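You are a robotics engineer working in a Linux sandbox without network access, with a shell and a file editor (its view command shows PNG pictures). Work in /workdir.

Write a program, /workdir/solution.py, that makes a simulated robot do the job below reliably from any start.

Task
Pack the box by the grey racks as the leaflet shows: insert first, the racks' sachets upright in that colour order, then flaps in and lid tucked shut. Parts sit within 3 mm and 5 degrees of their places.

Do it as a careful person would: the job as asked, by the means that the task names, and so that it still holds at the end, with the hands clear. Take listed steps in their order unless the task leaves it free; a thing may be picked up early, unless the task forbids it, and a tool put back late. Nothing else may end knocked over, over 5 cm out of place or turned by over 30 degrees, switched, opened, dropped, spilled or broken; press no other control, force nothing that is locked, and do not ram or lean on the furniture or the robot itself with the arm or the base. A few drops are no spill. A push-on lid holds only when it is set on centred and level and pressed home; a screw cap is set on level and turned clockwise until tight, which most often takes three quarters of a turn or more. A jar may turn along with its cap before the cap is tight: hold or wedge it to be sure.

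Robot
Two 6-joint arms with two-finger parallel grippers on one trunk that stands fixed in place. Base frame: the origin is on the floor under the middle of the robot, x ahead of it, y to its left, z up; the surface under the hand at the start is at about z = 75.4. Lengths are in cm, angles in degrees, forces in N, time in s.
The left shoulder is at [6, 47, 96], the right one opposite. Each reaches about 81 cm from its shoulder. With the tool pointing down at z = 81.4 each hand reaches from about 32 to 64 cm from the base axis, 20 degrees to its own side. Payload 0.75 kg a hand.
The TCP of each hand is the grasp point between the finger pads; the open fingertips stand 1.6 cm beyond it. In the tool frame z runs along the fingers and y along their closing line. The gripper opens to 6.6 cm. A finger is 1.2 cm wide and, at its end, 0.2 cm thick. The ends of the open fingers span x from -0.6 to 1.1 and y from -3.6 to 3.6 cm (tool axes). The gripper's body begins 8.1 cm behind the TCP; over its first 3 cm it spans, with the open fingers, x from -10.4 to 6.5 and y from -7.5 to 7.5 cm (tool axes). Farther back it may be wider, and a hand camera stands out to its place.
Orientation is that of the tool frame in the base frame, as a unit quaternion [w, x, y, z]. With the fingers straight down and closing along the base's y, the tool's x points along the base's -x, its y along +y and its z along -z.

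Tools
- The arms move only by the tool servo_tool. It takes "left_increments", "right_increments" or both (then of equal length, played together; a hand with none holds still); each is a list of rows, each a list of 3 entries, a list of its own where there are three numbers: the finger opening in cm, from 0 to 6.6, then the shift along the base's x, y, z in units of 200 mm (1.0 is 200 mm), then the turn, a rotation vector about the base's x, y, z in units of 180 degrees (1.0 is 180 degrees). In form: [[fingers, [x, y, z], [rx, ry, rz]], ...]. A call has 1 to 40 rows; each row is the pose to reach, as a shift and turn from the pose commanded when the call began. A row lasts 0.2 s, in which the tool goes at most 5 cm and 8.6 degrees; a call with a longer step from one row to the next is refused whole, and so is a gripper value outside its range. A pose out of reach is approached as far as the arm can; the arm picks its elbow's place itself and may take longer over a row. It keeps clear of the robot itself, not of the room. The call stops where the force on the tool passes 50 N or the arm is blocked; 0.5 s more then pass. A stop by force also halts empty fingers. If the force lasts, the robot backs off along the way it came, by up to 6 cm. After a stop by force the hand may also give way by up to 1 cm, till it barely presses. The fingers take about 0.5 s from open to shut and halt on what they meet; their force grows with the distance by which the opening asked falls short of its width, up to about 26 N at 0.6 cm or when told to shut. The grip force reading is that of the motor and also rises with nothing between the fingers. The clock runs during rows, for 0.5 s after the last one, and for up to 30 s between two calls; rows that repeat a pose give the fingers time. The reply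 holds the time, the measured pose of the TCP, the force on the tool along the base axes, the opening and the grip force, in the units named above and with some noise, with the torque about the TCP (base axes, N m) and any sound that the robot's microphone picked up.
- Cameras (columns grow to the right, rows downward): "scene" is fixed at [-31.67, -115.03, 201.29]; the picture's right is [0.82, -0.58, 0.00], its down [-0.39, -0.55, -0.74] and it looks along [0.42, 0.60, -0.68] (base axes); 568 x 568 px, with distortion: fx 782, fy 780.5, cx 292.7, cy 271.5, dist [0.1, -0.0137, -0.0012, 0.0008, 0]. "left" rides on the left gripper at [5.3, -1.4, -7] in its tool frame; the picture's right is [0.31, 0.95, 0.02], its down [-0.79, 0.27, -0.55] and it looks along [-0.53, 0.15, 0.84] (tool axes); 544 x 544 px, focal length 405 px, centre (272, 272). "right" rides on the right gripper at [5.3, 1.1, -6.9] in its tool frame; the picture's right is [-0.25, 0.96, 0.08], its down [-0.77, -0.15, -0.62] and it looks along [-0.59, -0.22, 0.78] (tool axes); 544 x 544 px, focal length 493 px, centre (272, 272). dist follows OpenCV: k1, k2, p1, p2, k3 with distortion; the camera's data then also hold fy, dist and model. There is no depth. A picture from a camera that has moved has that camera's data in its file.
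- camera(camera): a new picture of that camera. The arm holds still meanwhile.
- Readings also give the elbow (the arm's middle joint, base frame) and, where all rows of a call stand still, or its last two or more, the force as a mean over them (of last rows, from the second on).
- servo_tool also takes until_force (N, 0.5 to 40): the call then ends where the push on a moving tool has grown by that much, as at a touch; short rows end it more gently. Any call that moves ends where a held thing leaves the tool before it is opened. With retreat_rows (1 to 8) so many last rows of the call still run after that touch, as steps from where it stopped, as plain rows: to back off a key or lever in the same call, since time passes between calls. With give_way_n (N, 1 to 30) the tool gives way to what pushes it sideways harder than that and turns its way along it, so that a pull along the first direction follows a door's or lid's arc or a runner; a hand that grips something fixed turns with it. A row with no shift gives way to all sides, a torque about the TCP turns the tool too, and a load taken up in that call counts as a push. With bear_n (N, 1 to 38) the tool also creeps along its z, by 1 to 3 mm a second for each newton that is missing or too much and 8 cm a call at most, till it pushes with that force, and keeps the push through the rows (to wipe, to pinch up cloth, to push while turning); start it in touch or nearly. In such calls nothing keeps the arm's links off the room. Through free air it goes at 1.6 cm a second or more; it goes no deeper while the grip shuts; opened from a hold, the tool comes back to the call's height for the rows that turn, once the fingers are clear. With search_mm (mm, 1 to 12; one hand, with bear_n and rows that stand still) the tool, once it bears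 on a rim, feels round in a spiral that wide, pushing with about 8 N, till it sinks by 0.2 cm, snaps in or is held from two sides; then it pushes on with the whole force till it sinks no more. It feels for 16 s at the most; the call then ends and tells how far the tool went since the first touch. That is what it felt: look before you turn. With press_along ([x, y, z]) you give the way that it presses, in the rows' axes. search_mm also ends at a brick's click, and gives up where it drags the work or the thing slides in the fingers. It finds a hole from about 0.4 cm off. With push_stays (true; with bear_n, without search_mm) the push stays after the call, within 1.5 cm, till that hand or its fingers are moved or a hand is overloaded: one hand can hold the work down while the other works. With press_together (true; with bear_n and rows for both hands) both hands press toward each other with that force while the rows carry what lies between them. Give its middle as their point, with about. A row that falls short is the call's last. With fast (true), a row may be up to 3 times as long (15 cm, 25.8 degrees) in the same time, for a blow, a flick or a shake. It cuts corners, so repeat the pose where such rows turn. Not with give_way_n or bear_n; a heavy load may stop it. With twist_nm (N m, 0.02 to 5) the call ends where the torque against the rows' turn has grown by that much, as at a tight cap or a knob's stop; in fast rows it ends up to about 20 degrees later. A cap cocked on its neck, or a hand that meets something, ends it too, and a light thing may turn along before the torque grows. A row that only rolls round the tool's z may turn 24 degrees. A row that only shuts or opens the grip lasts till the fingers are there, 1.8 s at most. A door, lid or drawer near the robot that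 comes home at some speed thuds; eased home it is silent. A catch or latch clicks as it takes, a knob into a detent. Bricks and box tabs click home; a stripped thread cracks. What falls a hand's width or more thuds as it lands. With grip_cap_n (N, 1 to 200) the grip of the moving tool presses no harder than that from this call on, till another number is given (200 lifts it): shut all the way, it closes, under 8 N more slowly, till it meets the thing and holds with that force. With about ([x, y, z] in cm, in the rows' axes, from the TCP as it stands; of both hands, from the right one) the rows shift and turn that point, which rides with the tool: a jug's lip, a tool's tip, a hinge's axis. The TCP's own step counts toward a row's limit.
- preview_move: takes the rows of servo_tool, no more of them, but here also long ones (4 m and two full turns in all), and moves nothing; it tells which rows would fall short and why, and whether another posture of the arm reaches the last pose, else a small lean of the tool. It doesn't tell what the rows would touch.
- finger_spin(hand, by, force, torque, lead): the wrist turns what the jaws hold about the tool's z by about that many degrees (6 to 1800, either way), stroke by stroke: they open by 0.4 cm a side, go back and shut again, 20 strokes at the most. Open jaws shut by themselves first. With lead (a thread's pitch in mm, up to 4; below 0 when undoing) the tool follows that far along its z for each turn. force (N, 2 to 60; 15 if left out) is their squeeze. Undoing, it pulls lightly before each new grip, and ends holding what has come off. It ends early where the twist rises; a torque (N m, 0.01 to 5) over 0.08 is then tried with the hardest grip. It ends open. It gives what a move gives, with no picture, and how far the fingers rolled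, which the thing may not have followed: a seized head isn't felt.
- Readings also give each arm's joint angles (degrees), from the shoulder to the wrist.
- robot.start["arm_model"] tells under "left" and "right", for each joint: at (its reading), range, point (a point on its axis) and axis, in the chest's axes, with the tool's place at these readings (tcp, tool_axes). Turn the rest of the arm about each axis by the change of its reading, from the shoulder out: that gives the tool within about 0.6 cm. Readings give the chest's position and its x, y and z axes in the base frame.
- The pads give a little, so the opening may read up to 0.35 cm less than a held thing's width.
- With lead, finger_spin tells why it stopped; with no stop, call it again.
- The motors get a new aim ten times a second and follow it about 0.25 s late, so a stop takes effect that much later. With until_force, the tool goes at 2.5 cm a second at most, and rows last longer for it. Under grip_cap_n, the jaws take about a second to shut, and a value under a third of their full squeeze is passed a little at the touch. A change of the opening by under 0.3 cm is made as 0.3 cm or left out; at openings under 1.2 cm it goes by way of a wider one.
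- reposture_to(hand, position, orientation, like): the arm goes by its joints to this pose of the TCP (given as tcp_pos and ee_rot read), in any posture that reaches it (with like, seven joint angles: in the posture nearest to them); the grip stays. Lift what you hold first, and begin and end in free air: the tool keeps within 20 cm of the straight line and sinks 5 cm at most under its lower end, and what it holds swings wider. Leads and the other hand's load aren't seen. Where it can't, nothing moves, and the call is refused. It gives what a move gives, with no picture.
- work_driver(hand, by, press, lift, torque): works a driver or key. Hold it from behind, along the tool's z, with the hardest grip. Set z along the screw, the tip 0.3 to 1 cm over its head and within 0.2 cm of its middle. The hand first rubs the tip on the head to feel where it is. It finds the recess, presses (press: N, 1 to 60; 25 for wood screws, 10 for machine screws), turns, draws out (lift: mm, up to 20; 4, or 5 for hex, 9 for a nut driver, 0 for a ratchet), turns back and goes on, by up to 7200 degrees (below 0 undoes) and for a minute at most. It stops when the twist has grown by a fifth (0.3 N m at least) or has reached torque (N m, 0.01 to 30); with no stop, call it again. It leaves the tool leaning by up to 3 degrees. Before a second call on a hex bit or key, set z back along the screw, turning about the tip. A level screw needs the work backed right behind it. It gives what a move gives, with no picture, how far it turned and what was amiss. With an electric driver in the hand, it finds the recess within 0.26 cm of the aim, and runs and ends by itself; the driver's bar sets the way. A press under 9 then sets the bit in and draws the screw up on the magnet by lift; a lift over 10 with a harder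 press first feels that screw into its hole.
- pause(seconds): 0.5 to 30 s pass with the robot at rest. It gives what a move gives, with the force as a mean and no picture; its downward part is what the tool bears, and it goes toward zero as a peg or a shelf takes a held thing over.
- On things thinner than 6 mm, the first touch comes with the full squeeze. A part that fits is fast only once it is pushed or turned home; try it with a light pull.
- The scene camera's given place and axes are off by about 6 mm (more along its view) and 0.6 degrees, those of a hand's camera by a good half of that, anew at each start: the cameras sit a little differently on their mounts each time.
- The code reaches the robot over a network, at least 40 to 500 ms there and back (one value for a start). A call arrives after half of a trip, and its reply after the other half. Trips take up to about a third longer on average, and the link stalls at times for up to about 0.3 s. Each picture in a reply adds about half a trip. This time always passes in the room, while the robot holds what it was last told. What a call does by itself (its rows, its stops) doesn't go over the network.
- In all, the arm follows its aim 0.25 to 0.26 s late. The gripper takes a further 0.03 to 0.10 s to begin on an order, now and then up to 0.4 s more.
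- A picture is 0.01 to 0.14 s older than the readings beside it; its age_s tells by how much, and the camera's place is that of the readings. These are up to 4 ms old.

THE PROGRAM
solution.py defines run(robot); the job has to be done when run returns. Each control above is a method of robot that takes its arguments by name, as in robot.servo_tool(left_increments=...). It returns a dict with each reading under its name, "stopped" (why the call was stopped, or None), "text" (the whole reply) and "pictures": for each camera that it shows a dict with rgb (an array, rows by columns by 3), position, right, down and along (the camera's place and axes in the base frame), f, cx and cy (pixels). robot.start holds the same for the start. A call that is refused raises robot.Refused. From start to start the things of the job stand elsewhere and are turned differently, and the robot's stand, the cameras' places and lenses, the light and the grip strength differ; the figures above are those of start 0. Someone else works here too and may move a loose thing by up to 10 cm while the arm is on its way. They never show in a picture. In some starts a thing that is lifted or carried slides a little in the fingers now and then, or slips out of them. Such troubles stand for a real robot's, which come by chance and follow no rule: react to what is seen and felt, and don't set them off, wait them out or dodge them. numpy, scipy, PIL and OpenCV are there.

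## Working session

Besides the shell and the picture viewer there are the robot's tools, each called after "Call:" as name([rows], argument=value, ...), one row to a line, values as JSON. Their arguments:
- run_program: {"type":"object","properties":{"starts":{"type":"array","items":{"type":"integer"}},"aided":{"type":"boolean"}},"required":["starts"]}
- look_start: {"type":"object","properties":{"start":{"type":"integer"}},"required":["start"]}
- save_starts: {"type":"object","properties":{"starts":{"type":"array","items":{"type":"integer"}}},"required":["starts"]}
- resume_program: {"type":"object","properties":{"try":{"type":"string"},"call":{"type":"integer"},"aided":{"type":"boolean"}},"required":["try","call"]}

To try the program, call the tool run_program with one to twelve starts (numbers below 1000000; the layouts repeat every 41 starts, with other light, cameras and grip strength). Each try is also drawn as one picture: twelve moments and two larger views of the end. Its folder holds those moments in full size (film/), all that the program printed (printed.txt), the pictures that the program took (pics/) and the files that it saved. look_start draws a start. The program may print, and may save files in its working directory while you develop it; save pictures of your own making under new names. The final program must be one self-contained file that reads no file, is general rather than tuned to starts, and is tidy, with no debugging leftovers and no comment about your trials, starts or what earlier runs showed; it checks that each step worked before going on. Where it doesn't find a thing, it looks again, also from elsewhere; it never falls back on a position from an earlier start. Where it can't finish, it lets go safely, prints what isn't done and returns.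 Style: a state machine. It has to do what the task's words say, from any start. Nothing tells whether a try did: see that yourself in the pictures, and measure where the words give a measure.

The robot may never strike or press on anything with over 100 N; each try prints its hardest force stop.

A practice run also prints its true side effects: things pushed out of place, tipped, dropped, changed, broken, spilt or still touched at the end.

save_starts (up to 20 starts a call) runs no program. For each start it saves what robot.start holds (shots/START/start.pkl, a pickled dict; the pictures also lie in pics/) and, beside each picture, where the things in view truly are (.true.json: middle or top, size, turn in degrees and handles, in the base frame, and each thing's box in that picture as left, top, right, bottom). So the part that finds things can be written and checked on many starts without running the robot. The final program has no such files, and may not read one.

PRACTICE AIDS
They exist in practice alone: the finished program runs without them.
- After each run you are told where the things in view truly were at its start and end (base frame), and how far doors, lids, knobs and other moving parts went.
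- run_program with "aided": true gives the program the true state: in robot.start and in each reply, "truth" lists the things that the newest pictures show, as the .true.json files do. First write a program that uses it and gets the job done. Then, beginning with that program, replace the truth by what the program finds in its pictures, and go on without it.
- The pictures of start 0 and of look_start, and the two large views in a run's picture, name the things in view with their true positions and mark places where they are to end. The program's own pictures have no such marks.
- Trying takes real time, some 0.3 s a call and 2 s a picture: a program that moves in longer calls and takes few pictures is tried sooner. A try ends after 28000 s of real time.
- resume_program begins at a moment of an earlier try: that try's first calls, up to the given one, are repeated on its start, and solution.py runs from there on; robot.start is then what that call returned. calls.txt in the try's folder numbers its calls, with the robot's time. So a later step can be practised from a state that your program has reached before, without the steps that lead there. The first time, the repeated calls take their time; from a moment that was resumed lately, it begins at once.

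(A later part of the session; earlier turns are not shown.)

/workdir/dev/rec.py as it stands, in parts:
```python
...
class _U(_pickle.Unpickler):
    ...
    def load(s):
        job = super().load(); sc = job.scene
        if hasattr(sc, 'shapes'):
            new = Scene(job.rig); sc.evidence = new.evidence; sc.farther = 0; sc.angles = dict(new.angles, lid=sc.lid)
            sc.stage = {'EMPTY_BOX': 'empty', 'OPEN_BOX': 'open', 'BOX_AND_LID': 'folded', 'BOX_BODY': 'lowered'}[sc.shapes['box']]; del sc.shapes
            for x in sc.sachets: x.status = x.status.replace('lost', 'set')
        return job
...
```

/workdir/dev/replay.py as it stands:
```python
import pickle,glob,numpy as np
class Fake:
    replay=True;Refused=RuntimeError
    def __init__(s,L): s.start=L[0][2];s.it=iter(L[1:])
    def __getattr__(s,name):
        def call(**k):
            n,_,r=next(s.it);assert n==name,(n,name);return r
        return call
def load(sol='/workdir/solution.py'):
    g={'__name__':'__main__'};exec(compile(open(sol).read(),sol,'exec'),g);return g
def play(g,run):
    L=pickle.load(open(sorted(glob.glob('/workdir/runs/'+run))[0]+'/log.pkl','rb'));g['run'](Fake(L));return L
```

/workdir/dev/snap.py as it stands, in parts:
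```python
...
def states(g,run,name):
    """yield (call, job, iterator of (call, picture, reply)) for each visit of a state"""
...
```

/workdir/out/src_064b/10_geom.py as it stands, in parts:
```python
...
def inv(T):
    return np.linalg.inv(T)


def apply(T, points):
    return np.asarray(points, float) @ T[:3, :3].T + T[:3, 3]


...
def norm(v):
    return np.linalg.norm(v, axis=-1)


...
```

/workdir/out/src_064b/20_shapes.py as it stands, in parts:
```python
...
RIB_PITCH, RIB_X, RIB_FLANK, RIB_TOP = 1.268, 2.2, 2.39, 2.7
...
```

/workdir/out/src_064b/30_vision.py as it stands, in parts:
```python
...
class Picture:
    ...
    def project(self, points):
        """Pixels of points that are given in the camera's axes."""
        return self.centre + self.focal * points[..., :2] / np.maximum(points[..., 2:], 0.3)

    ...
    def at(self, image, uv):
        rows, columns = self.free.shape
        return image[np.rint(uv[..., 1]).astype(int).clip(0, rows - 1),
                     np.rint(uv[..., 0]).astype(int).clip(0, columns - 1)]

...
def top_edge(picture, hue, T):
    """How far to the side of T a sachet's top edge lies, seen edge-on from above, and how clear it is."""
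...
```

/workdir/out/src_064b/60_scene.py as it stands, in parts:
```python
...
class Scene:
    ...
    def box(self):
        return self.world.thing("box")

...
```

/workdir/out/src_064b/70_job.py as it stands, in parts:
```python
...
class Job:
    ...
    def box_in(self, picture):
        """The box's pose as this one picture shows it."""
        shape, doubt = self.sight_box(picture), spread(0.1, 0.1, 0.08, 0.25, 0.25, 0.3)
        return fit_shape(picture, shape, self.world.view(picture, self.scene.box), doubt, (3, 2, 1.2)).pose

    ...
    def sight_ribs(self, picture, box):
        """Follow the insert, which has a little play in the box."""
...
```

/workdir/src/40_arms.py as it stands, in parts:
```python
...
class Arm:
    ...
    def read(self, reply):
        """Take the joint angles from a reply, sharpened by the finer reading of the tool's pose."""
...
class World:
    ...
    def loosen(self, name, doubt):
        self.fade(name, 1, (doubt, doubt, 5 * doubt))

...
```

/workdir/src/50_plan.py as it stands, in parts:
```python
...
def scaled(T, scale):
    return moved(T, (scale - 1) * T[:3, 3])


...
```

View /workdir/out/m.png

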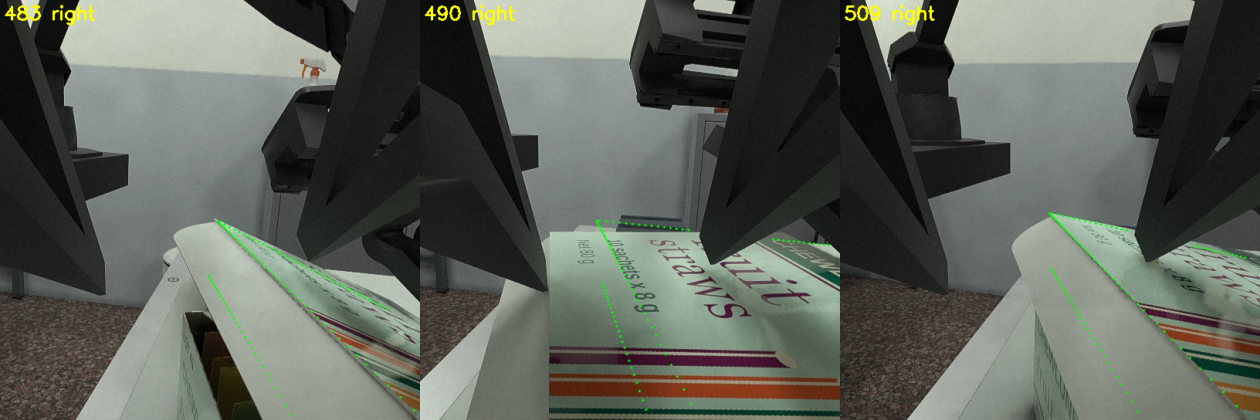

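```bash
cd /workdir && python3 - <<'E'
import pickle
L=pickle.load(open('runs/064_start242/log.pkl','rb'))
r=[r for _,_,r in L if r.get('truth')][-1]
for t in r['truth']:
    if 'sachet' not in t['name'] or t['name'].startswith('g'): print(str({k:v for k,v in t.items() if k not in('box','px')})[:420])
E
cat src/20_shapes.py | sed -n 1,60p
```

```text
{'name': 'variety box', 'centre': [37.0, -2.0, 78.1], 'size': [14.0, 10.4, 6.6], 'yaw': -91.0, 'tilt': 0, 'foot_top_z': [74.8, 81.4]}
{'name': 'slotted insert', 'centre': [36.9, -2.1, 76.3], 'size': [13.4, 9.7, 2.7], 'yaw': -91.0, 'tilt': 0, 'foot_top_z': [75.0, 77.7]}
{'name': 'grape sachet', 'centre': [36.9, -6.3, 78.1], 'corners': [[32.3, -5.7, 81.0], [32.3, -6.7, 75.2], [41.5, -6.9, 75.2], [41.5, -6.1, 81.0]], 'top_z': 81.1}
{'name': 'grape sachet', 'centre': [36.8, -7.7, 78.1], 'corners': [[32.3, -7.3, 81.1], [32.2, -8.0, 75.2], [41.4, -8.1, 75.2], [41.4, -7.6, 81.1]], 'top_z': 81.1}
{'name': 'variety box left dust flap', 'centre': [37.4, 3.7, 81.4], 'handles': [[37.1, 2.7, 81.5]], 'moves': 'turns', 'axis': [-1.0, 0.02, 0.0], 'pivot': [37.1, 5.0, 81.4], 'now': 0.9, 'shut_open': [0.0, 150.0]}
{'name': 'leaflet', 'centre': [54.1, -33.9, 89.3], 'size': [41.3, 11.3, 29.1], 'yaw': -87.0, 'tilt': 0, 'foot_top_z': [74.8, 103.9]}

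# ---------------------------------------------------------------- the things' shapes
# Sizes are nominal: the common scale of box, insert, racks and sachets is measured.
# Box axes: origin in the middle of its foot, x toward the lid's hinge, y to the left.

BOX_X, BOX_Y, BOX_Z = 5.2, 6.98, 6.6
LID_HINGE = np.array([5.21, 0.0, 6.75])
LID_LENGTH, TUCK_LENGTH, FLAP_LENGTH = 10.17, 1.93, 2.5
LID_OPEN, TUCK_OPEN, FLAP_OPEN = 115.0, 37.0, 118.0
RIB_PITCH, RIB_X, RIB_FLANK, RIB_TOP = 1.268, 2.2, 2.39, 2.7
INSERT_X, INSERT_Y = 4.88, 6.69
SACHET_X, SACHET_HEIGHT = 4.62, 5.9
RACK_FLOOR, RACK_PITCH, BOX_FLOOR, SEAT_FLOOR = 0.82, 3.09, 0.16, 0.35
HUES = {"red": 1, "orange": 23, "yellow": 48, "green": 105, "purple": -78}
LEAFLET_Y, LEAFLET_TOP, LEAFLET_LEAN = 21.2, 30.6, 15.0
LEAFLET_CELL, LEAFLET_ROWS = 10.3, (27.5, 18.5, 9.55)


class Shape:
    """Straight edges to look for, and the parallelograms that may hide them."""

    def __init__(self, edges, faces=(), step=0.4):
        self.edges = edges = np.asarray(edges, float)
        span = edges[:, 1] - edges[:, 0]
        counts = np.maximum(1, np.rint(norm(span) / step)).astype(int)
        self.edge = np.repeat(np.arange(len(edges)), counts)
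        part = np.concatenate([(np.arange(n) + 0.5) / n for n in counts])
        self.points = edges[self.edge, 0] + part[:, None] * span[self.edge]
        self.along = unit(span)[self.edge]
        self.faces = faces = np.asarray(faces, float).reshape(-1, 3, 3)
        u, v = faces[:, 1] - faces[:, 0], faces[:, 2] - faces[:, 0]
        self.corners = faces[:, 0]
        self.to_face = np.linalg.inv(np.stack([u, v, unit(np.cross(u, v))], 2))

    def hides(self, points, eye):
        a = np.einsum("fij,nfj->nfi", self.to_face, points[:, None] - self.corners)
        b = np.einsum("fij,fj->fi", self.to_face, eye - self.corners)
        beyond = (a[..., 2] * b[:, 2] < 0) & (np.abs(a[..., 2]) > 0.07)
        hit = a[..., :2] + a[..., 2:] / (a[..., 2:] - b[:, 2:] + 1e-12) * (b[:, :2] - a[..., :2])
        return (beyond & ((hit > 0) & (hit < 1)).all(-1)).any(1)


def both_sides(items):
    items = np.asarray(items, float)
    return list(items) + list(items * [1, -1, 1])


def lid_pose(angle):
    """Axes of the lid in the box: origin on the hinge, the lid lying along -x."""
    return pose((0, angle, 0), LID_HINGE)


def tuck_pose(angle, bend):
    """Axes of the tuck flap in the box: origin on its crease, the flap lying along -x."""
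    return lid_pose(angle) @ pose((0, -bend, 0), (-LID_LENGTH, 0, 0))


def flap_parts(side, angle):
    y = side * (BOX_Y - FLAP_LENGTH * np.cos(np.radians(angle)))
    z = BOX_Z + FLAP_LENGTH * np.sin(np.radians(angle))
```

```bash
cd /workdir && ls runs/064_start242 runs/064_start242/film; cat > dev/acc.py <<'E'
import sys,glob,pickle,numpy as np
from multiprocessing import Pool
np.set_printoptions(precision=2,suppress=True,linewidth=200)
def one(d):
    L=pickle.load(open(d+'/log.pkl','rb'));rs=[r['truth'] for _,_,r in L if r.get('truth')][::-1]
    if '== finish' not in open(d+'/notes.txt').read(): return
    r=next((r for r in rs if sum(t['name'].endswith('sachet') for t in r)==10 and sum(t['name'] in('variety box','slotted insert') for t in r)==2),None)
    if not r: return
    b=next(t for t in r if t['name']=='variety box');k=b['size'][0]/14;ins=next(t for t in r if t['name']=='slotted insert')
    ss=[t for t in r if t['name'].endswith('sachet')]
    C=np.array([t['corners']+[t['centre']] for t in ss])-b['centre'];a=np.radians(b['yaw']+90);R=np.array([[np.cos(a),-np.sin(a),0],[np.sin(a),np.cos(a),0],[0,0,1]])
    C=C@R;C=C[np.argsort(-C[:,4,1])];P=C[:,4].copy();P[:,0]=C[:,:,0].mean(1);P[:,1]-=(4.5-np.arange(10))*1.268*k
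    return d[-3:],(np.array(ins['centre'])-b['centre'])@R,P
A=list(filter(None,Pool(2).map(one,sorted(sum((glob.glob('/workdir/runs/'+a+'*') for a in sys.argv[1:]),[])))))
I=np.array([a[1] for a in A]);P=np.array([a[2] for a in A])
print(len(A),'insert mean',I.mean(0),'std',I.std(0))
print('x mean',P[...,0].mean(0),'\nx std',P[...,0].std(0),'\ny mean',P[...,1].mean(0),'\ny std',P[...,1].std(0),'\nz',P[...,2].mean(0))
print('within-run std',(P-P.mean(1,keepdims=True)).std((0,1)),'between',P.mean(1).std(0))
print('r box',np.sort(np.linalg.norm(P[...,:2],axis=2).max(1)))
Q=P-I[:,None];print('r ins',np.sort(np.linalg.norm(Q[...,:2],axis=2).max(1)))
E
python3 dev/acc.py 061 062 063 064
```

```text
runs/064_start242:
calls.txt
film
film.png
log.pkl
notes.txt
pics
printed.txt
snaps.pkl
solution.py

runs/064_start242/film:
00_0s.png
01_42s.png
02_71s.png
03_110s.png
04_157s.png
05_200s.png
06_281s.png
07_353s.png
08_488s.png
09_673s.png
10_749s.png
11_854s.png
28 insert mean [-0.01 -0.06 -1.73] std [0.1  0.08 0.07]
x mean [0.05 0.06 0.03 0.05 0.06 0.06 0.06 0.03 0.04 0.22] 
x std [0.12 0.11 0.09 0.11 0.1  0.08 0.11 0.11 0.12 1.07] 
y mean [-0.06 -0.15 -0.13 -0.14 -0.12 -0.15 -0.13 -0.08  0.   -0.51] 
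y std [0.14 0.28 0.27 0.27 0.23 0.28 0.25 0.26 0.27 2.74] 
z [0.03 0.03 0.04 0.04 0.04 0.04 0.04 0.03 0.04 0.05]
within-run std [0.33 0.78 0.03] between [0.14 0.47 0.05]
r box [ 0.18  0.2   0.21  0.23  0.23  0.24  0.26  0.26  0.26  0.26  0.29  0.29  0.31  0.31  0.31  0.32  0.32  0.32  0.32  0.32  0.33  0.33  0.33  0.33  0.34  0.34  0.35 15.84]
r ins [ 0.18  0.19  0.2   0.2   0.2   0.2   0.23  0.23  0.23  0.24  0.25  0.25  0.26  0.27  0.27  0.27  0.27  0.28  0.28  0.28  0.29  0.3   0.33  0.33  0.33  0.34  0.36 15.75]
```

```bash
cd /workdir && cat > dev/acc.py <<'E'
import sys,glob,pickle,numpy as np,re
from multiprocessing import Pool
np.set_printoptions(precision=2,suppress=True,linewidth=200)
def state(L,c,need):
    for _,_,r in L[c::-1][:12]:
        r=r.get('truth') or []
        b=[t for t in r if t['name']=='variety box'];ins=[t for t in r if t['name']=='slotted insert']
        if not(b and ins): continue
        b=b[0];k=b['size'][0]/14;a=np.radians(b['yaw']+90);R=np.array([[np.cos(a),-np.sin(a),0],[np.sin(a),np.cos(a),0],[0,0,1]])
        P=np.full((11,2),np.nan);P[10]=((np.array(ins[0]['centre'])-b['centre'])@R)[:2]
        for t in r:
            if t['name'].endswith('sachet'):
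                C=(np.array(t['corners']+[t['centre']])-b['centre'])@R;i=int(round(4.5-C[4,1]/1.268/k))
                if 0<=i<10 and abs(C[4,0])<2 and abs(C[4,2])<.5: P[i]=C[:,0].mean(),C[4,1]-(4.5-i)*1.268*k
        if not np.isnan(P[:need]).any(): return P
    return np.full((11,2),np.nan)
def one(d):
    N=open(d+'/notes.txt').read()
    if '== finish' not in N or '== survey' not in N: return
    L=pickle.load(open(d+'/log.pkl','rb'));at=lambda s,i=0:int(re.findall(r'\[(\d+) \d+s\] +'+s,N)[i])
    cs=[at('insert in box',-1)]+[at('TOP %d'%i,-1) for i in range(10)]+[at('== lower_lid'),at('== tuck_lid'),at('== finish')]
    return d[-3:],np.array([state(L,c,min(i,10)) for i,c in enumerate(cs)])
A=list(filter(None,Pool(2).map(one,sorted(sum((glob.glob('/workdir/runs/'+a+'*') for a in sys.argv[1:]),[])))))
A=[a for a in A if not np.isnan(a[1][-1]).any()];S=np.array([a[1] for a in A]);pickle.dump(A,open('/workdir/out/acc.pkl','wb'))
m,s=np.nanmean,np.nanstd
print(len(A))
for j,n in enumerate('xy'):
    print('insert',n,'mean',m(S[:,:,10,j],0),'\n          std',s(S[:,:,10,j],0))
    own=np.array([S[:,i+1,i,j] for i in range(10)]).T
    print('sachet',n,'when set %.2f %.2f'%(m(own),s(own)),*['| %.2f %.2f'%(m(S[:,t,:10,j]),s(S[:,t,:10,j])) for t in (10,11,12,13)],'end by slot',m(S[:,13,:10,j],0))
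print('r box',np.sort(np.linalg.norm(S[:,13,:10],axis=2).max(1)))
print('r ins',np.sort(np.linalg.norm(S[:,13,:10]-S[:,13,10:],axis=2).max(1)))
E
python3 dev/acc.py 061 062 063 064
```

```text
multiprocessing.pool.RemoteTraceback: 
"""
Traceback (most recent call last):
  File "/workdir/dev/acc.py", line 21, in one
    cs=[at('insert in box',-1)]+[at('TOP %d'%i,-1) for i in range(10)]+[at('== lower_lid'),at('== tuck_lid'),at('== finish')]
                                                                                           ~~^^^^^^^^^^^^^^^
  File "/workdir/dev/acc.py", line 20, in <lambda>
    L=pickle.load(open(d+'/log.pkl','rb'));at=lambda s,i=0:int(re.findall(r'\[(\d+) \d+s\] +'+s,N)[i])
                                                               ~~~~~~~~~~~~~~~~~~~~~~~~~~~~~~~~~~~^^^
IndexError: list index out of range
"""

The above exception was the direct cause of the following exception:

Traceback (most recent call last):
  File "/workdir/dev/acc.py", line 23, in <module>
    A=list(filter(None,Pool(2).map(one,sorted(sum((glob.glob('/workdir/runs/'+a+'*') for a in sys.argv[1:]),[])))))
                       ~~~~~~~~~~~^^^^^^^^^^^^^^^^^^^^^^^^^^^^^^^^^^^^^^^^^^^^^^^^^^^^^^^^^^^^^^^^^^^^^^^^^^^^^^^
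IndexError: list index out of range
```

```bash
cd /workdir && sed -i "s/if '== finish' not in N or/if '== finish' not in N or '== tuck_lid' not in N or/" dev/acc.py && python3 dev/acc.py 061 062 063 064 2>&1 | tail -20
```

```text
25
insert x mean [-0.04 -0.05 -0.04 -0.04 -0.04 -0.04 -0.04 -0.04 -0.04 -0.03 -0.03 -0.03 -0.01 -0.  ] 
          std [0.07 0.08 0.09 0.09 0.08 0.08 0.07 0.07 0.07 0.08 0.08 0.07 0.09 0.1 ]
sachet x when set 0.01 0.09 | 0.03 0.09 | 0.02 0.10 | 0.03 0.09 | 0.04 0.11 end by slot [0.04 0.05 0.04 0.05 0.06 0.05 0.04 0.03 0.05 0.02]
insert y mean [ 0.   -0.06 -0.07 -0.07 -0.07 -0.07 -0.07 -0.07 -0.08 -0.07 -0.06 -0.06 -0.06 -0.06] 
          std [0.09 0.07 0.07 0.05 0.06 0.06 0.05 0.06 0.05 0.05 0.07 0.06 0.08 0.08]
sachet y when set -0.16 0.10 | -0.04 0.12 | -0.04 0.12 | -0.05 0.13 | -0.05 0.13 end by slot [-0.05 -0.1  -0.09 -0.08 -0.09 -0.1  -0.07 -0.03  0.06  0.02]
r box [0.18 0.2  0.21 0.23 0.23 0.24 0.26 0.26 0.26 0.26 0.29 0.29 0.31 0.31 0.31 0.32 0.32 0.32 0.32 0.32 0.33 0.33 0.33 0.34 0.34]
r ins [0.18 0.19 0.2  0.2  0.2  0.2  0.23 0.23 0.23 0.24 0.25 0.25 0.26 0.27 0.27 0.27 0.27 0.28 0.28 0.28 0.29 0.3  0.33 0.33 0.34]
```

```bash
cd /workdir && python3 - <<'E'
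import pickle,numpy as np
np.set_printoptions(precision=2,suppress=True,linewidth=200)
A=pickle.load(open('out/acc.pkl','rb'))
f=lambda v:' '.join('%3.0f'%(100*x) for x in v)
for n,S in A:
    r=np.linalg.norm(S[13,:10],axis=1)
    if r.max()>.28: print(n,'x',f(S[13,:,0]),' y',f(S[13,:,1]),'| set x',f([S[r.argmax()+1,r.argmax(),0]]),'mean x',f(np.nanmean(S[10:,:10,0],1)))
E
```

```text
217 x  19  15  20  24  19  11  15  21  16  17  17  y -26 -20   9  -3   9   7  -0   1   4   5 -10 | set x  -9 mean x   1   3   8  18
220 x  -2   2  -4  -2   7  12  -9   1   6   2   5  y -29 -24 -28  -1 -31  -8  -4 -25 -11  -2 -13 | set x   1 mean x  -4  -4  -6   1
221 x  -1  -5  -8  23  -9  12   1   7   1  13   5  y  14 -25   3 -20  -3   3  -0  -3   3   0 -13 | set x  21 mean x  -1  -3   5   3
224 x  -3  -5   4  -1  21   2  19   1   3   6  -1  y   0 -20 -22 -23 -27 -26  -9  -9   1 -11 -10 | set x  16 mean x   4   2  -0   5
229 x  -7 -11 -10   0  11  13  17  12   9  21  -0  y -16 -20 -24  -9 -23 -28 -12 -16   0   5 -10 | set x   7 mean x   4   3  -0   6
231 x   8  10   9  32  17   9  14  21  26  10  10  y   5   3  -9   8   6  -6  -9   9   7   4  -0 | set x  23 mean x  11  10   9  16
232 x  16  18  11  13  21   9  12  19  30  16  20  y  11  10 -12 -13 -15   4 -17  11  10   8  -0 | set x   8 mean x   8   4  13  17
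234 x -16  -5   2   5  20   8  -8  14  -1  11  -2  y -22 -18 -13 -19 -26 -18 -10 -10  10   2 -10 | set x  18 mean x  -0  -3  -0   3
236 x -18  -8  -9 -13   3   2  -4  -2   6   3 -10  y -21 -29 -28 -27 -26 -24 -23 -32  -0 -19 -10 | set x  -2 mean x  -5  -4  -6  -4
240 x  -7 -12   1 -10  -8  -3  -3 -18 -25  -7 -10  y -14   4  -9 -11   6  -6   2  20  18  25  10 | set x -20 mean x  -1  -4  -6  -9
233 x -15   1  -1   8   2  -2   3 -10   6 -20 -15  y -13   1 -19 -32  -1 -21 -12 -19  -3   1 -17 | set x  12 mean x   2  -2  -0  -3
235 x  22  16   4   1  -5   7  17   3  -3   8 -11  y -19 -20 -11 -13 -24  -6 -19 -20   9  -3  -9 | set x  28 mean x   5   6   5   7
237 x  10  13   4  17  14  18   4  20  15   1   1  y  -5   3  21  -2   6  23  21  18  26  34  20 | set x  -0 mean x  11   6   7  12
242 x  -0  -8  -5  17  11  11  -6 -15  -2  -8 -10  y   9   6 -17  10  -3 -26 -20   7  14   0 -10 | set x  15 mean x   3  -2   5  -1
261 x   6  25   8  13  -6  15  12   5  -1  -1   3  y -28   1 -15  -5 -13 -28  -5   4   5   0 -14 | set x  13 mean x  10   3  10   8
```

View /workdir/start0/pics/000_scene.png

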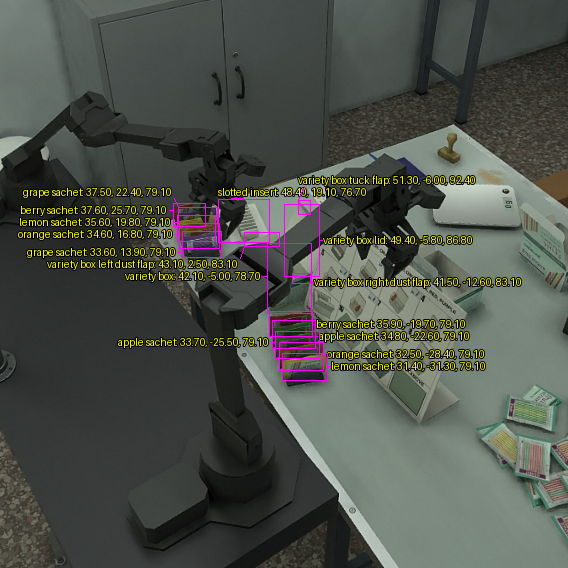

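```bash
cd /workdir && ls start0/pics; python3 - <<'E'
import json,glob
for f in sorted(glob.glob('shots/0/pics/*scene*.true.json')):
    J=json.load(open(f));J=J if isinstance(J,list) else J.get('things',J)
    print([t['name'] for t in J], set(k for t in J for k in t))
E
```

```text
000_left.json
000_left.png
000_right.json
000_right.png
000_scene.json
000_scene.png
['variety box', 'slotted insert', 'orange sachet', 'orange sachet', 'lemon sachet', 'lemon sachet', 'apple sachet', 'apple sachet', 'berry sachet', 'berry sachet', 'grape sachet', 'grape sachet', 'variety box left dust flap', 'variety box right dust flap', 'variety box tuck flap', 'variety box lid'] {'now', 'corners', 'foot_top_z', 'size', 'moves', 'name', 'axis', 'tilt', 'pivot', 'shut_open', 'box', 'top_z', 'centre', 'yaw', 'handles'}
```

```bash
cd /workdir && python3 - <<'E'
import glob,re,numpy as np
np.set_printoptions(precision=2,suppress=True,linewidth=200)
E=[];T=[]
for d in sorted(glob.glob('runs/06[1-4]*')):
    N=open(d+'/notes.txt').read()
    s=re.findall(r'SACHETS (.*) ins',N)
    if s: E+=[[float(v) for v in m.split()] for m in re.findall(r'\((.*?)\)',s[-1])]
    for m in re.findall(r'TOP (\d) \[(.*?)\] q \[.*?\] true \[(.*?)\] ins \[(.*?)\]',N): T.append([float(v) for v in ' '.join(m).split()])
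E=np.array(E);T=np.array(T)
for name,l in (('end',E[:,2]),('set',T[:,6])): print(name,'nan',np.isnan(l).sum(),{int(k):int(v) for k,v in zip(*np.unique(np.rint(l[~np.isnan(l)]),return_counts=True))})
for lo in range(-11,11,1):
    k=(T[:,6]>=lo)&(T[:,6]<lo+1)
    if k.sum()>2: print(lo,k.sum(),'top %.2f±%.2f centre %.2f±%.2f'%(np.median(T[k,2]),T[k,2].std(),T[k,4].mean(),T[k,4].std()))
k=np.isnan(T[:,6]);print('nan top',np.histogram(T[k,2],np.arange(-.6,.6,.1))[0])
print('all top',np.histogram(T[:,2],np.arange(-.7,.7,.05))[0])
E
python3 - <<'E'
import pickle,numpy as np
L=pickle.load(open('/workdir/runs/064_start242/log.pkl','rb'))
r=[r['truth'] for _,_,r in L if r.get('truth') and sum('sachet' in t['name'] for t in r['truth'])==10][-1]
for t in r:
    if 'sachet' in t['name']: print(np.round(np.array(t['corners'])-t['centre'],1).tolist(),round(t['top_z']-t['centre'][2],1))
E
```

```text
end nan 67 {-10: 2, -9: 4, -8: 24, -7: 28, -6: 33, -5: 8, -4: 5, -2: 2, -1: 1, 0: 22, 1: 2, 2: 9, 3: 1, 4: 4, 5: 8, 6: 10, 7: 20, 8: 38, 9: 19, 10: 1, 11: 1}
set nan 71 {-10: 1, -9: 3, -8: 48, -7: 74, -6: 51, -5: 29, -4: 21, -3: 11, -2: 7, 0: 2, 2: 1, 3: 2, 4: 1, 5: 1, 6: 3, 7: 4, 8: 12, 9: 2}
-10 3 top -0.48±0.02 centre -0.15±0.03
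-9 10 top -0.41±0.04 centre -0.14±0.04
-8 63 top -0.34±0.05 centre -0.14±0.05
-7 78 top -0.30±0.05 centre -0.12±0.05
-6 42 top -0.26±0.04 centre -0.11±0.05
-5 21 top -0.18±0.05 centre -0.09±0.06
-4 18 top -0.14±0.04 centre -0.08±0.04
-3 9 top -0.08±0.06 centre -0.06±0.05
2 3 top 0.15±0.06 centre 0.03±0.05
6 3 top 0.53±0.10 centre 0.07±0.04
7 5 top 0.49±0.06 centre 0.11±0.03
8 11 top 0.51±0.08 centre 0.14±0.04
nan top [ 0  1  1  5  4 30 24  4  1  0  0]
all top [ 0  0  0  1  3 23 31 74 48 30 18 24 15 25 17  3  5  1  1  1  1  1  6  2  5  5  4]
[[-4.6, 0.3, 1.8], [-4.6, 0.0, -2.9], [4.6, -0.2, 1.8], [4.6, -0.1, -2.9]] 3.0
[[-4.6, 0.4, 3.0], [-4.6, -0.3, -2.9], [4.6, -0.5, -2.9], [4.6, 0.5, 2.9]] 3.0
[[-4.6, 0.4, -2.9], [-4.6, -0.1, 3.0], [4.6, -0.5, 2.9], [4.6, 0.2, -2.9]] 3.0
[[-4.6, 0.3, 3.0], [-4.6, -0.3, -2.9], [4.6, -0.5, -2.9], [4.6, 0.3, 2.9]] 3.0
[[-4.5, 0.3, 3.0], [-4.6, 0.1, -2.9], [4.6, -0.3, 3.0], [4.6, -0.1, -2.9]] 3.0
[[-4.6, 0.6, -2.9], [-4.6, -0.2, 3.0], [4.6, -0.5, 2.9], [4.6, 0.3, -2.9]] 3.0
[[-4.6, 0.3, 3.0], [-4.6, -0.1, -2.9], [4.6, -0.3, -2.9], [4.6, 0.3, 3.0]] 3.0
[[-4.6, 0.3, -2.9], [-4.6, -0.3, 3.0], [4.6, -0.3, 3.0], [4.6, 0.0, -2.9]] 3.0
[[-4.6, 0.6, 2.9], [-4.6, -0.4, -2.9], [4.6, -0.6, -2.9], [4.6, 0.2, 2.9]] 3.0
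[[-4.5, 0.4, 3.0], [-4.6, -0.3, -2.9], [4.6, -0.4, -2.9], [4.6, 0.1, 3.0]] 3.0
```

```bash
cd /workdir && python3 - <<'E'
import pickle,numpy as np,glob
L=pickle.load(open('/workdir/runs/064_start259/log.pkl','rb'))
seen=set()
for _,_,r in L:
    for t in r.get('truth') or []:
        if t['name']=='variety box': z=t['foot_top_z'][0]
        if 'sachet' in t['name'] and t['top_z']<z+5 and str(t['centre']) not in seen: seen.add(str(t['centre']));print(z,{k:v for k,v in t.items() if k!='box'})
# all sachets in racks at the starts: across-plane offsets of the corners by height
import json
R=[]
for f in sorted(glob.glob('shots/*/pics/*scene*.true.json')):
    J=json.load(open(f));J=J if isinstance(J,list) else J.get('things',J)
    for t in J:
        if 'sachet' in t['name'] and 'corners' in t:
            C=np.array(t['corners'])-t['centre'];R.append(C)
        elif 'sachet' in t['name']: print(t)
R=np.array(R);print(len(R));print(np.unique(np.round(R[...,2],1),return_counts=True))
w=(np.linalg.norm(R[:,0,:2]-R[:,1,:2],axis=1)+np.linalg.norm(R[:,2,:2]-R[:,3,:2],axis=1))/2;w2=(np.linalg.norm(R[:,0,:2]-R[:,3,:2],axis=1)+np.linalg.norm(R[:,2,:2]-R[:,1,:2],axis=1))/2
print(np.histogram(np.minimum(w,w2),np.arange(0,1.3,.05))[0])
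E
grep -n "SACHET" src/20_shapes.py
```

```text
12:SACHET_X, SACHET_HEIGHT = 4.62, 5.9
84:    return shift(0, (4.5 - slot) * RIB_PITCH, SEAT_FLOOR + SACHET_HEIGHT)
99:    sachet = [[-SACHET_X, 0, 0], [SACHET_X, 0, 0], [-SACHET_X, 0, -SACHET_HEIGHT]]
134:    return shift(0, (2 - slot) * RACK_PITCH, RACK_FLOOR + SACHET_HEIGHT)
139:    a, b, c, d = ([x * SACHET_X, 0, z] for x, z in ((-1, -5.8), (-1, -0.1), (1, -0.1), (1, -5.8)))
166:SACHET = sachet_shape()
167:SACHET_BORDER = lattice(np.linspace(-4, 4, 30), 0, [-0.25, -0.45])
168:SACHET_BODY = lattice([-SACHET_X, SACHET_X], [-0.4, 0.4], [0, -SACHET_HEIGHT])Traceback (most recent call last):
  File "<stdin>", line 7, in <module>
KeyError: 'top_z'
```

```bash
cd /workdir && python3 - <<'E'
import pickle,numpy as np,glob
L=pickle.load(open('/workdir/runs/064_start259/log.pkl','rb'))
seen=set()
for _,_,r in L:
    for t in r.get('truth') or []:
        if t['name']=='variety box': z=t['foot_top_z'][0]
        if 'sachet' in t['name'] and t.get('top_z',0)<z+5 and str(t['centre']) not in seen and len(seen)<7: seen.add(str(t['centre']));print(z,{k:v for k,v in t.items() if k!='box'})
import json
R=[]
for f in sorted(glob.glob('shots/*/pics/*scene*.true.json')):
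    J=json.load(open(f));J=J if isinstance(J,list) else J.get('things',J)
    for t in J:
        if 'sachet' in t['name'] and 'corners' in t:
            C=np.array(t['corners'])-t['centre'];R.append(C)
        elif 'sachet' in t['name']: print(t)
R=np.array(R);print(len(R));print(np.unique(np.round(R[...,2],1),return_counts=True))
w=(np.linalg.norm(R[:,0,:2]-R[:,1,:2],axis=1)+np.linalg.norm(R[:,2,:2]-R[:,3,:2],axis=1))/2;w2=(np.linalg.norm(R[:,0,:2]-R[:,3,:2],axis=1)+np.linalg.norm(R[:,2,:2]-R[:,1,:2],axis=1))/2
print(np.histogram(np.minimum(w,w2),np.arange(0,1.3,.05))[0])
E
```

```text
75.0 {'name': 'sachet rack', 'centre': [42.1, -11.0, 76.4], 'size': [15.0, 7.5, 2.8], 'yaw': -85.0, 'tilt': 0, 'foot_top_z': [75.0, 77.8]}
75.0 {'name': 'sachet rack', 'centre': [43.8, 28.0, 76.4], 'size': [15.0, 7.5, 2.8], 'yaw': -97.0, 'tilt': 0, 'foot_top_z': [75.0, 77.8]}
75.0 {'name': 'grape sachet', 'centre': [38.0, -1.5, 77.2], 'corners': [[33.5, 0.4, 79.3], [33.5, -3.5, 75.1], [42.5, -3.5, 75.1], [42.4, 0.5, 79.2]], 'top_z': 79.4}
75.0 {'name': 'grape sachet', 'centre': [38.0, -1.4, 77.1], 'corners': [[33.5, 0.6, 79.1], [33.5, -3.5, 75.1], [42.5, -3.5, 75.1], [42.5, 0.7, 79.0]], 'top_z': 79.2}
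75.0 {'name': 'grape sachet', 'centre': [37.8, -0.7, 75.2], 'corners': [[33.1, 1.8, 75.3], [33.6, -4.0, 75.3], [42.5, -3.2, 75.2], [42.0, 2.5, 75.2]], 'top_z': 75.6}
{'name': 'sachet rack', 'centre': [37.4, -24.7, 76.3], 'size': [15.6, 7.8, 2.9], 'yaw': -88.0, 'tilt': 0, 'foot_top_z': [74.9, 77.8], 'box': [301, 339, 367, 403]}
{'name': 'sachet rack', 'centre': [38.6, 23.0, 76.2], 'size': [15.4, 7.7, 2.9], 'yaw': -63.0, 'tilt': 0, 'foot_top_z': [74.7, 77.6], 'box': [84, 398, 201, 483]}
{'name': 'sachet rack', 'centre': [45.2, -6.6, 76.7], 'size': [15.0, 7.5, 2.8], 'yaw': -99.0, 'tilt': 0, 'foot_top_z': [75.3, 78.1], 'box': [321, 349, 363, 412]}
{'name': 'sachet rack', 'centre': [41.0, 33.6, 76.7], 'size': [15.0, 7.5, 2.8], 'yaw': -101.0, 'tilt': 0, 'foot_top_z': [75.3, 78.1], 'box': [162, 252, 218, 293]}
{'name': 'sachet rack', 'centre': [42.1, -11.0, 76.4], 'size': [15.0, 7.5, 2.8], 'yaw': -85.0, 'tilt': 0, 'foot_top_z': [75.0, 77.8], 'box': [314, 357, 419, 397]}
{'name': 'sachet rack', 'centre': [43.8, 28.0, 76.4], 'size': [15.0, 7.5, 2.8], 'yaw': -97.0, 'tilt': 0, 'foot_top_z': [75.0, 77.8], 'box': [55, 401, 180, 465]}
{'name': 'sachet rack', 'centre': [40.4, 9.1, 77.0], 'size': [15.3, 7.7, 2.9], 'yaw': -65.0, 'tilt': 0, 'foot_top_z': [75.6, 78.5], 'box': [128, 420, 246, 522]}
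{'name': 'sachet rack', 'centre': [41.3, 27.2, 75.9], 'size': [14.9, 7.4, 2.8], 'yaw': -97.0, 'tilt': 0, 'foot_top_z': [74.5, 77.3], 'box': [128, 397, 213, 485]}
{'name': 'sachet rack', 'centre': [43.1, -12.3, 75.9], 'size': [14.9, 7.4, 2.8], 'yaw': -78.0, 'tilt': 0, 'foot_top_z': [74.5, 77.3], 'box': [298, 256, 363, 328]}
{'name': 'sachet rack', 'centre': [39.1, -10.0, 76.3], 'size': [15.6, 7.8, 2.9], 'yaw': -98.0, 'tilt': 0, 'foot_top_z': [74.9, 77.8], 'box': [296, 338, 337, 373]}
{'name': 'sachet rack', 'centre': [35.2, -19.6, 76.8], 'size': [15.6, 7.8, 2.9], 'yaw': -103.0, 'tilt': 0, 'foot_top_z': [75.3, 78.3], 'box': [274, 280, 351, 341]}
{'name': 'sachet rack', 'centre': [32.6, -18.8, 76.6], 'size': [14.9, 7.5, 2.8], 'yaw': -89.0, 'tilt': 0, 'foot_top_z': [75.2, 78.0], 'box': [281, 301, 371, 352]}
{'name': 'sachet rack', 'centre': [39.8, -25.2, 75.7], 'size': [15.4, 7.7, 2.9], 'yaw': -100.0, 'tilt': 0, 'foot_top_z': [74.3, 77.2], 'box': [247, 369, 342, 443]}
{'name': 'sachet rack', 'centre': [43.3, 16.8, 75.7], 'size': [15.4, 7.7, 2.9], 'yaw': -108.0, 'tilt': 0, 'foot_top_z': [74.3, 77.2], 'box': [167, 258, 213, 278]}
{'name': 'sachet rack', 'centre': [35.7, 17.7, 75.8], 'size': [15.0, 7.5, 2.8], 'yaw': -95.0, 'tilt': 0, 'foot_top_z': [74.4, 77.2], 'box': [97, 224, 145, 250]}
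{'name': 'sachet rack', 'centre': [43.4, -27.8, 75.8], 'size': [15.0, 7.5, 2.8], 'yaw': -77.0, 'tilt': 0, 'foot_top_z': [74.4, 77.2], 'box': [228, 350, 350, 426]}
{'name': 'sachet rack', 'centre': [35.7, -24.6, 77.2], 'size': [15.3, 7.6, 2.9], 'yaw': -86.0, 'tilt': 0, 'foot_top_z': [75.7, 78.6], 'box': [282, 339, 347, 402]}
{'name': 'sachet rack', 'centre': [37.5, -8.7, 76.3], 'size': [15.6, 7.8, 2.9], 'yaw': -87.0, 'tilt': 0, 'foot_top_z': [74.9, 77.8], 'box': [326, 344, 381, 377]}
{'name': 'sachet rack', 'centre': [37.2, 15.8, 76.3], 'size': [15.7, 7.9, 2.9], 'yaw': -67.0, 'tilt': 0, 'foot_top_z': [74.8, 77.8], 'box': [80, 207, 181, 254]}
{'name': 'sachet rack', 'centre': [39.4, 24.9, 75.8], 'size': [15.5, 7.8, 2.9], 'yaw': -85.0, 'tilt': 0, 'foot_top_z': [74.3, 77.2], 'box': [185, 221, 226, 242]}
{'name': 'sachet rack', 'centre': [38.6, 31.2, 76.9], 'size': [15.2, 7.6, 2.9], 'yaw': -83.0, 'tilt': 0, 'foot_top_z': [75.5, 78.4], 'box': [197, 254, 253, 286]}
{'name': 'sachet rack', 'centre': [31.8, -17.9, 77.0], 'size': [15.0, 7.5, 2.8], 'yaw': -87.0, 'tilt': 0, 'foot_top_z': [75.6, 78.4], 'box': [245, 306, 352, 371]}
{'name': 'sachet rack', 'centre': [47.8, -22.1, 75.9], 'size': [15.8, 7.9, 3.0], 'yaw': -94.0, 'tilt': 0, 'foot_top_z': [74.4, 77.3], 'box': [249, 351, 336, 438]}
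{'name': 'sachet rack', 'centre': [35.8, -24.9, 76.2], 'size': [15.4, 7.7, 2.9], 'yaw': -100.0, 'tilt': 0, 'foot_top_z': [74.8, 77.7], 'box': [283, 346, 352, 433]}
{'name': 'sachet rack', 'centre': [35.9, -7.7, 75.5], 'size': [16.0, 8.0, 3.0], 'yaw': -97.0, 'tilt': 0, 'foot_top_z': [74.0, 77.0], 'box': [277, 235, 368, 302]}
{'name': 'sachet rack', 'centre': [46.7, 22.0, 76.0], 'size': [15.0, 7.5, 2.8], 'yaw': -117.0, 'tilt': 0, 'foot_top_z': [74.6, 77.4], 'box': [231, 204, 288, 244]}
{'name': 'sachet rack', 'centre': [39.3, 24.0, 77.5], 'size': [15.9, 8.0, 3.0], 'yaw': -100.0, 'tilt': 0, 'foot_top_z': [76.0, 79.0], 'box': [197, 249, 235, 264]}
{'name': 'sachet rack', 'centre': [34.1, 22.0, 76.7], 'size': [15.8, 7.9, 3.0], 'yaw': -94.0, 'tilt': 0, 'foot_top_z': [75.2, 78.1]}
397
(array([-3.1, -3. , -2.9, -2.8, -2.1, -2. , -1.8, -1.7, -1. , -0.6, -0.5,
        0. ,  0.5,  0.6,  1. ,  1.1,  1.7,  1.8,  2. ,  2.1,  2.8,  2.9,
        3. ,  3.1]), array([ 39, 329, 212, 112,  10, 121, 221, 190,  22,  32,   1,  14,   8,
        24,  22,   5,   6,  13,  12,   6,  36,  49,  84,  20]))
[  0  90 182  98  15   4   1   0   2   0   2   0   0   0   0   0   0   0
   3   0   0   0   0   0   0]
```

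```bash
cd /workdir && grep -n "TOP [0-3]\|ribs" runs/064_start242/notes.txt runs/064_start244/notes.txt | cut -c1-150 | head -20; cat dev/show.py; sed -n 60,172p src/20_shapes.py
```

```text
runs/064_start242/notes.txt:90:[110 184s]   ribs 0.82 340 [-0.07  0.08  0.   -0.02 -0.01 -0.  ]
runs/064_start242/notes.txt:94:[113 188s]   TOP 0 [-0.  -0.2] q [0.49 0.82] true [ 0.01 -0.08  3.3  -4.39] ins [-0.04  0.01]
runs/064_start242/notes.txt:121:[142 235s]   ribs 0.84 313 [-0.    0.02  0.01 -0.01 -0.01 -0.06]
runs/064_start242/notes.txt:125:[145 239s]   TOP 1 [-0.08 -0.28] q [0.57 0.66] true [-0.08 -0.13  3.3  -5.83] ins [-0.05  0.03]
runs/064_start242/notes.txt:150:[172 283s]   ribs 0.84 311 [-0.01 -0.01  0.01 -0.01 -0.01  0.01]
runs/064_start242/notes.txt:154:[175 287s]   TOP 2 [-0.05 -0.18] q [0.59 0.77] true [ 0.03 -0.06  3.3  -4.39] ins [-0.05  0.03]
runs/064_start242/notes.txt:179:[202 331s]   ribs 0.83 332 [ 0.02 -0.03  0.    0.   -0.01  0.07]
runs/064_start242/notes.txt:183:[205 336s]   TOP 3 [ 0.07 -0.34] q [0.59 0.67] true [ 0.15 -0.18  3.3  -7.79] ins [-0.04 -0.  ]
runs/064_start242/notes.txt:209:[233 384s]   ribs 0.84 283 [ 0.02  0.    0.    0.01 -0.    0.  ]
runs/064_start242/notes.txt:239:[264 436s]   ribs 0.78 240 [-0.02 -0.03 -0.    0.01 -0.    0.1 ]
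runs/064_start242/notes.txt:289:[317 520s]   ribs 0.84 178 [-0.    0.01 -0.    0.   -0.    0.01]
runs/064_start242/notes.txt:320:[348 567s]   ribs 0.85 137 [ 0.01 -0.09 -0.    0.01 -0.   -0.27]
runs/064_start242/notes.txt:351:[380 617s]   ribs 0.84 76 [ 0.01 -0.   -0.    0.01  0.    0.03]
runs/064_start242/notes.txt:380:[410 665s]   ribs 0.91 37 [-0.12 -0.16 -0.   -0.   -0.   -0.11]
runs/064_start244/notes.txt:89:[109 214s]   ribs 0.81 352 [ 0.01 -0.11  0.    0.01 -0.   -0.16]
runs/064_start244/notes.txt:93:[112 218s]   TOP 0 [ 0.06 -0.28] q [0.64 0.8 ] true [ 0.16 -0.18  3.52 -5.7 ] ins [ 0.09 -0.11]
runs/064_start244/notes.txt:121:[142 277s]   ribs 0.80 210 [ 0.13  0.03  0.01  0.   -0.02  0.29]
runs/064_start244/notes.txt:125:[145 281s]   TOP 1 [-0.04 -0.3 ] q [0.69 0.57] true [ 0.13 -0.07  3.52 -6.27] ins [ 0.22 -0.08]
runs/064_start244/notes.txt:152:[174 334s]   ribs 0.81 337 [-0.11 -0.07 -0.    0.02 -0.   -0.22]
runs/064_start244/notes.txt:156:[177 339s]   TOP 2 [ 0.15 -0.2 ] q [0.74 0.69] true [ 0.32 -0.02  3.52 -6.09] ins [ 0.1  -0.15]
# show.py run cols size call... : hand pictures of the given calls, turned upright
import sys,pickle,glob,cv2,numpy as np
sys.path.insert(0,'/workdir/dev')
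from mont import mont
d=sorted(glob.glob('/workdir/runs/'+sys.argv[1]+'*'))[0]
L=pickle.load(open(d+'/log.pkl','rb'));ims=[]
for c in sys.argv[4:]:
    c=int(c)
    while not L[c][2].get('pictures'): c+=1
    for n,p in L[c][2]['pictures'].items():
        im=np.ascontiguousarray(np.asarray(p['rgb'],np.uint8)[...,::-1])
        for j,m in enumerate(L[c][2].get('marks',[])):
            for u in m: cv2.circle(im,tuple(np.rint(u*8).astype(int).tolist()),7,[(0,255,0),(255,255,0),(255,0,255)][j%3],-1,cv2.LINE_AA,3)
        if n!='scene': im=np.ascontiguousarray(im[::-1,::-1])
        cv2.putText(im,f'{c} {n}',(5,25),0,0.8,(0,255,255),2);ims.append(im)
mont(ims,'/workdir/out/m.png',int(sys.argv[2]),int(sys.argv[3]))
    z = BOX_Z + FLAP_LENGTH * np.sin(np.radians(angle))
    a, b, c, d = [-4.32, side * BOX_Y, 6.55], [-3.85, y, z], [4.52, y, z], [4.92, side * BOX_Y, 6.55]
    return [[a, b], [b, c], [c, d]], [[a, d, [a[0], y, z]]]


def lid_parts(angle, bend):
    hinge = LID_HINGE + [0, 6.88, 0]
    crease, tip, far = apply(tuck_pose(angle, bend), [[0, 6.9, 0], [-TUCK_LENGTH, 5.8, 0], [-TUCK_LENGTH, 6.9, 0]])
    flip = np.array([1, -1, 1])
    return (both_sides([[hinge, crease]]) + [[crease, crease * flip], [tip, tip * flip]],
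            [[hinge, hinge * flip, crease], [crease, crease * flip, far]])


def lid_shape(bend):
    """The lid in its own axes."""
    return Shape(*(apply(inv(lid_pose(0)), parts) for parts in lid_parts(0, bend)), step=0.25)


BOX_WALLS = [np.multiply(wall, [BOX_X * side, BOX_Y * side, BOX_Z]) for side in (1, -1)
             for wall in ([[1, -1, 0], [1, 1, 0], [1, -1, 1]], [[-1, 1, 0], [1, 1, 0], [-1, 1, 1]])]


def box_seat(slot):
    """A sachet's pose in the box. A sachet's origin is the middle of its top edge."""
    return shift(0, (4.5 - slot) * RIB_PITCH, SEAT_FLOOR + SACHET_HEIGHT)


def hinged_parts(lid, *flaps):
    return [lid_parts(lid, TUCK_OPEN)] + [flap_parts(side, angle) for side, angle in zip((1, -1), flaps)]


def box_shape(parts=(), empty=False, sachets=0):
    """The box with these hinged parts and so many sachets in it."""
    x, y, z = BOX_X, BOX_Y, BOX_Z
    edges = [[[-5.12, -y, z], [-5.12, y, z]], [[x, -y, 6.7], [x, y, 6.7]], [[-x, -y, 0], [-x, y, 0]]]
    edges += both_sides([[[-x, y, 6.55], [x, y, 6.55]], [[-x, y, 0], [-5.12, y, z]], [[x, y, 0], [x, y, z]],
                         [[-x, y + 0.08, 0.05], [x, y + 0.08, 0.05]]])
    if empty:
        edges += [[[x, -y, 0.1], [x, y, 0.1]]] + both_sides([[[-x, y - 0.08, 0.15], [x, y - 0.08, 0.15]]])
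    sachet = [[-SACHET_X, 0, 0], [SACHET_X, 0, 0], [-SACHET_X, 0, -SACHET_HEIGHT]]
    faces = BOX_WALLS + [apply(box_seat(slot), sachet) for slot in range(sachets)]
    for more_edges, more_faces in parts:
        edges += more_edges
        faces += more_faces
    return Shape(edges, faces)


def insert_shape(in_box=False):
    edges, faces = [], []
    for y, s in itertools.product(RIB_PITCH * np.arange(-5, 6), (1, -1)):
        top, flank, x = y + s * 0.11, y + s * 0.275, RIB_X
        edges += [[[-x, top, RIB_TOP], [x, top, RIB_TOP]], [[-x, flank, RIB_FLANK], [x, flank, RIB_FLANK]]]
        edges += [[[end, flank, 0.3], [end, flank, RIB_FLANK]] for end in (x, -x)]
        faces += [[[-x - 0.02, flank, 0], [x + 0.02, flank, 0], [-x - 0.02, flank, RIB_FLANK]],
                  [[-x, flank, RIB_FLANK], [x, flank, RIB_FLANK], [-x, top, RIB_TOP]]]
    for x in (INSERT_X, -INSERT_X):
        edges += [[[x, -INSERT_Y, 0.05], [x, INSERT_Y, 0.05]]]
        edges += both_sides([[[x, INSERT_Y, 0.05], [np.sign(x) * RIB_X, INSERT_Y, 0.05]]])
    return Shape(edges, faces + (BOX_WALLS if in_box else []), 0.5)


def on_leaflet(points):
    """Points on the leaflet's face, given as (to the left, up), in the axes of its foot."""
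    return apply(rot_y(LEAFLET_LEAN), np.insert(np.asarray(points, float), 0, 0, axis=-1))


def leaflet_shape():
    edges = [[[left, 0.8], [left, LEAFLET_ROWS[0]]] for left in LEAFLET_CELL * np.arange(-1, 2)]
    edges += [[[left, 0], [left, LEAFLET_TOP]] for left in (LEAFLET_Y, -LEAFLET_Y)]
    edges += [[[20.5, up], [-20.5, up]] for up in (0, LEAFLET_TOP) + LEAFLET_ROWS]
    return Shape(on_leaflet(edges), step=0.8)


def rack_seat(slot):
    return shift(0, (2 - slot) * RACK_PITCH, RACK_FLOOR + SACHET_HEIGHT)


def sachet_shape():
    """A sachet's outline, whose long edges lie a little within its corners."""
    a, b, c, d = ([x * SACHET_X, 0, z] for x, z in ((-1, -5.8), (-1, -0.1), (1, -0.1), (1, -5.8)))
    return Shape([[a, b], [b, c], [c, d], [d, a]], step=0.3)


def finger_shape(opening):
    """The fingers' outline in tool axes, running so that the finger is always on the same side."""
    edges = np.array([[[1.203, 1.189, -0.6], [0.757, 0.231, 1.6]],
                      [[0.757, 0, 1.6], [-0.211, 0, 1.6]],
                      [[-0.211, 0, 1.6], [-1.502, 0.357, -2.0]]]) + [0, opening / 2, 0]
    return Shape(list(edges) + list(edges[:, ::-1] * [1, -1, 1]), step=0.15)


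# Two convex pieces of a finger, from its gripping face outward (tool axes).
FINGER_PIECES = (
    [[0.76, 0, 1.6], [0.76, 0.23, 1.6], [-0.21, 0, 1.6], [1.85, 0.1, -3.7], [1.85, 2.55, -3.7], [-2.1, 0.5, -3.7]],
    [[1.9, 0.2, -3.4], [1.9, 3.2, -3.4], [-2.1, 0.5, -3.7], [2.4, 0.4, -6.5], [2.4, 3.6, -6.5], [-3.3, 0.85, -7.0]],
)
FINGERTIPS = np.array([0.27, 0, 1.6])
FINGER_BACK = np.array([[0.76, 0.23, 1.6], [1.85, 2.55, -3.7]])

OPEN_ANGLES = np.arange(100, 152, 2)
OPEN_PARTS = list(zip(*([Shape(edges, BOX_WALLS) for edges, _ in hinged_parts(a, a, a)] for a in OPEN_ANGLES)))
BARE_BOX = box_shape()
COVERED_BOX = box_shape([([], lid_parts(12, TUCK_OPEN)[1])])
INSERT = insert_shape()
RIBS = insert_shape(in_box=True)
LEAFLET = leaflet_shape()
SACHET = sachet_shape()
SACHET_BORDER = lattice(np.linspace(-4, 4, 30), 0, [-0.25, -0.45])
SACHET_BODY = lattice([-SACHET_X, SACHET_X], [-0.4, 0.4], [0, -SACHET_HEIGHT])

# Where the repeating edges of insert and leaflet would go on, had they been counted wrongly.
PAST_INSERT = Shape(both_sides([[[-RIB_X, y, RIB_TOP], [RIB_X, y, RIB_TOP]] for y in 6 * RIB_PITCH + np.array([-0.1, 0.2])]))
PAST_LEAFLET = Shape(both_sides(on_leaflet([[[23, up], [30, up]] for up in (0,) + LEAFLET_ROWS])), step=1.5)
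```

```bash
cd /workdir/dev; cat > an55.py <<'E'
exec(open('snap.py').read())
import cv2
g=load();globals().update({k:v for k,v in g.items() if not k.startswith('__')})
run,call=sys.argv[1],int(sys.argv[2])
for c,job,pics in states(g,run,'check_sachet'):
    if not 0<call-c<4: continue
    i,p,r=next(pics);job.world.loosen('box',.1);box=job.box_in(p);job.sight_ribs(p,box);s=job.sachet
    seat=box@scaled(inv(job.scene.box)@job.seat(s),1/job.world.scale)
    print(i,'eye in seat',inv(seat)[:3,3],top_edge(p,s.hue,seat))
    im=np.asarray(r['pictures'][p.hand]['rgb'],np.uint8)[...,::-1]
    # rectify on the plane of the top edges
    k=110;ys=np.arange(4.6,-2,-1/k);xs=np.arange(6.2,-5.5,-1/k*2)
    G=np.stack(np.broadcast_arrays(xs[:,None],ys[None],0.),-1);uv=p.project(apply(seat,G)).astype(np.float32)
    o=cv2.remap(np.ascontiguousarray(im),uv,None,cv2.INTER_CUBIC);o=cv2.convertScaleAbs(o,alpha=230/np.percentile(o,97))
    for n in range(-1,4):
        for v in range(0,len(xs),40): cv2.circle(o,(int((4.6-n*RIB_PITCH)*k),v),1,(255,0,0),-1)
    cv2.imwrite('../out/m.png',o)
E
python3 an55.py 064_start242 202
```

```text
202 eye in seat [-9.7  -0.14 15.11] (np.float64(-0.34206349206349207), np.float32(0.5901984))
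```

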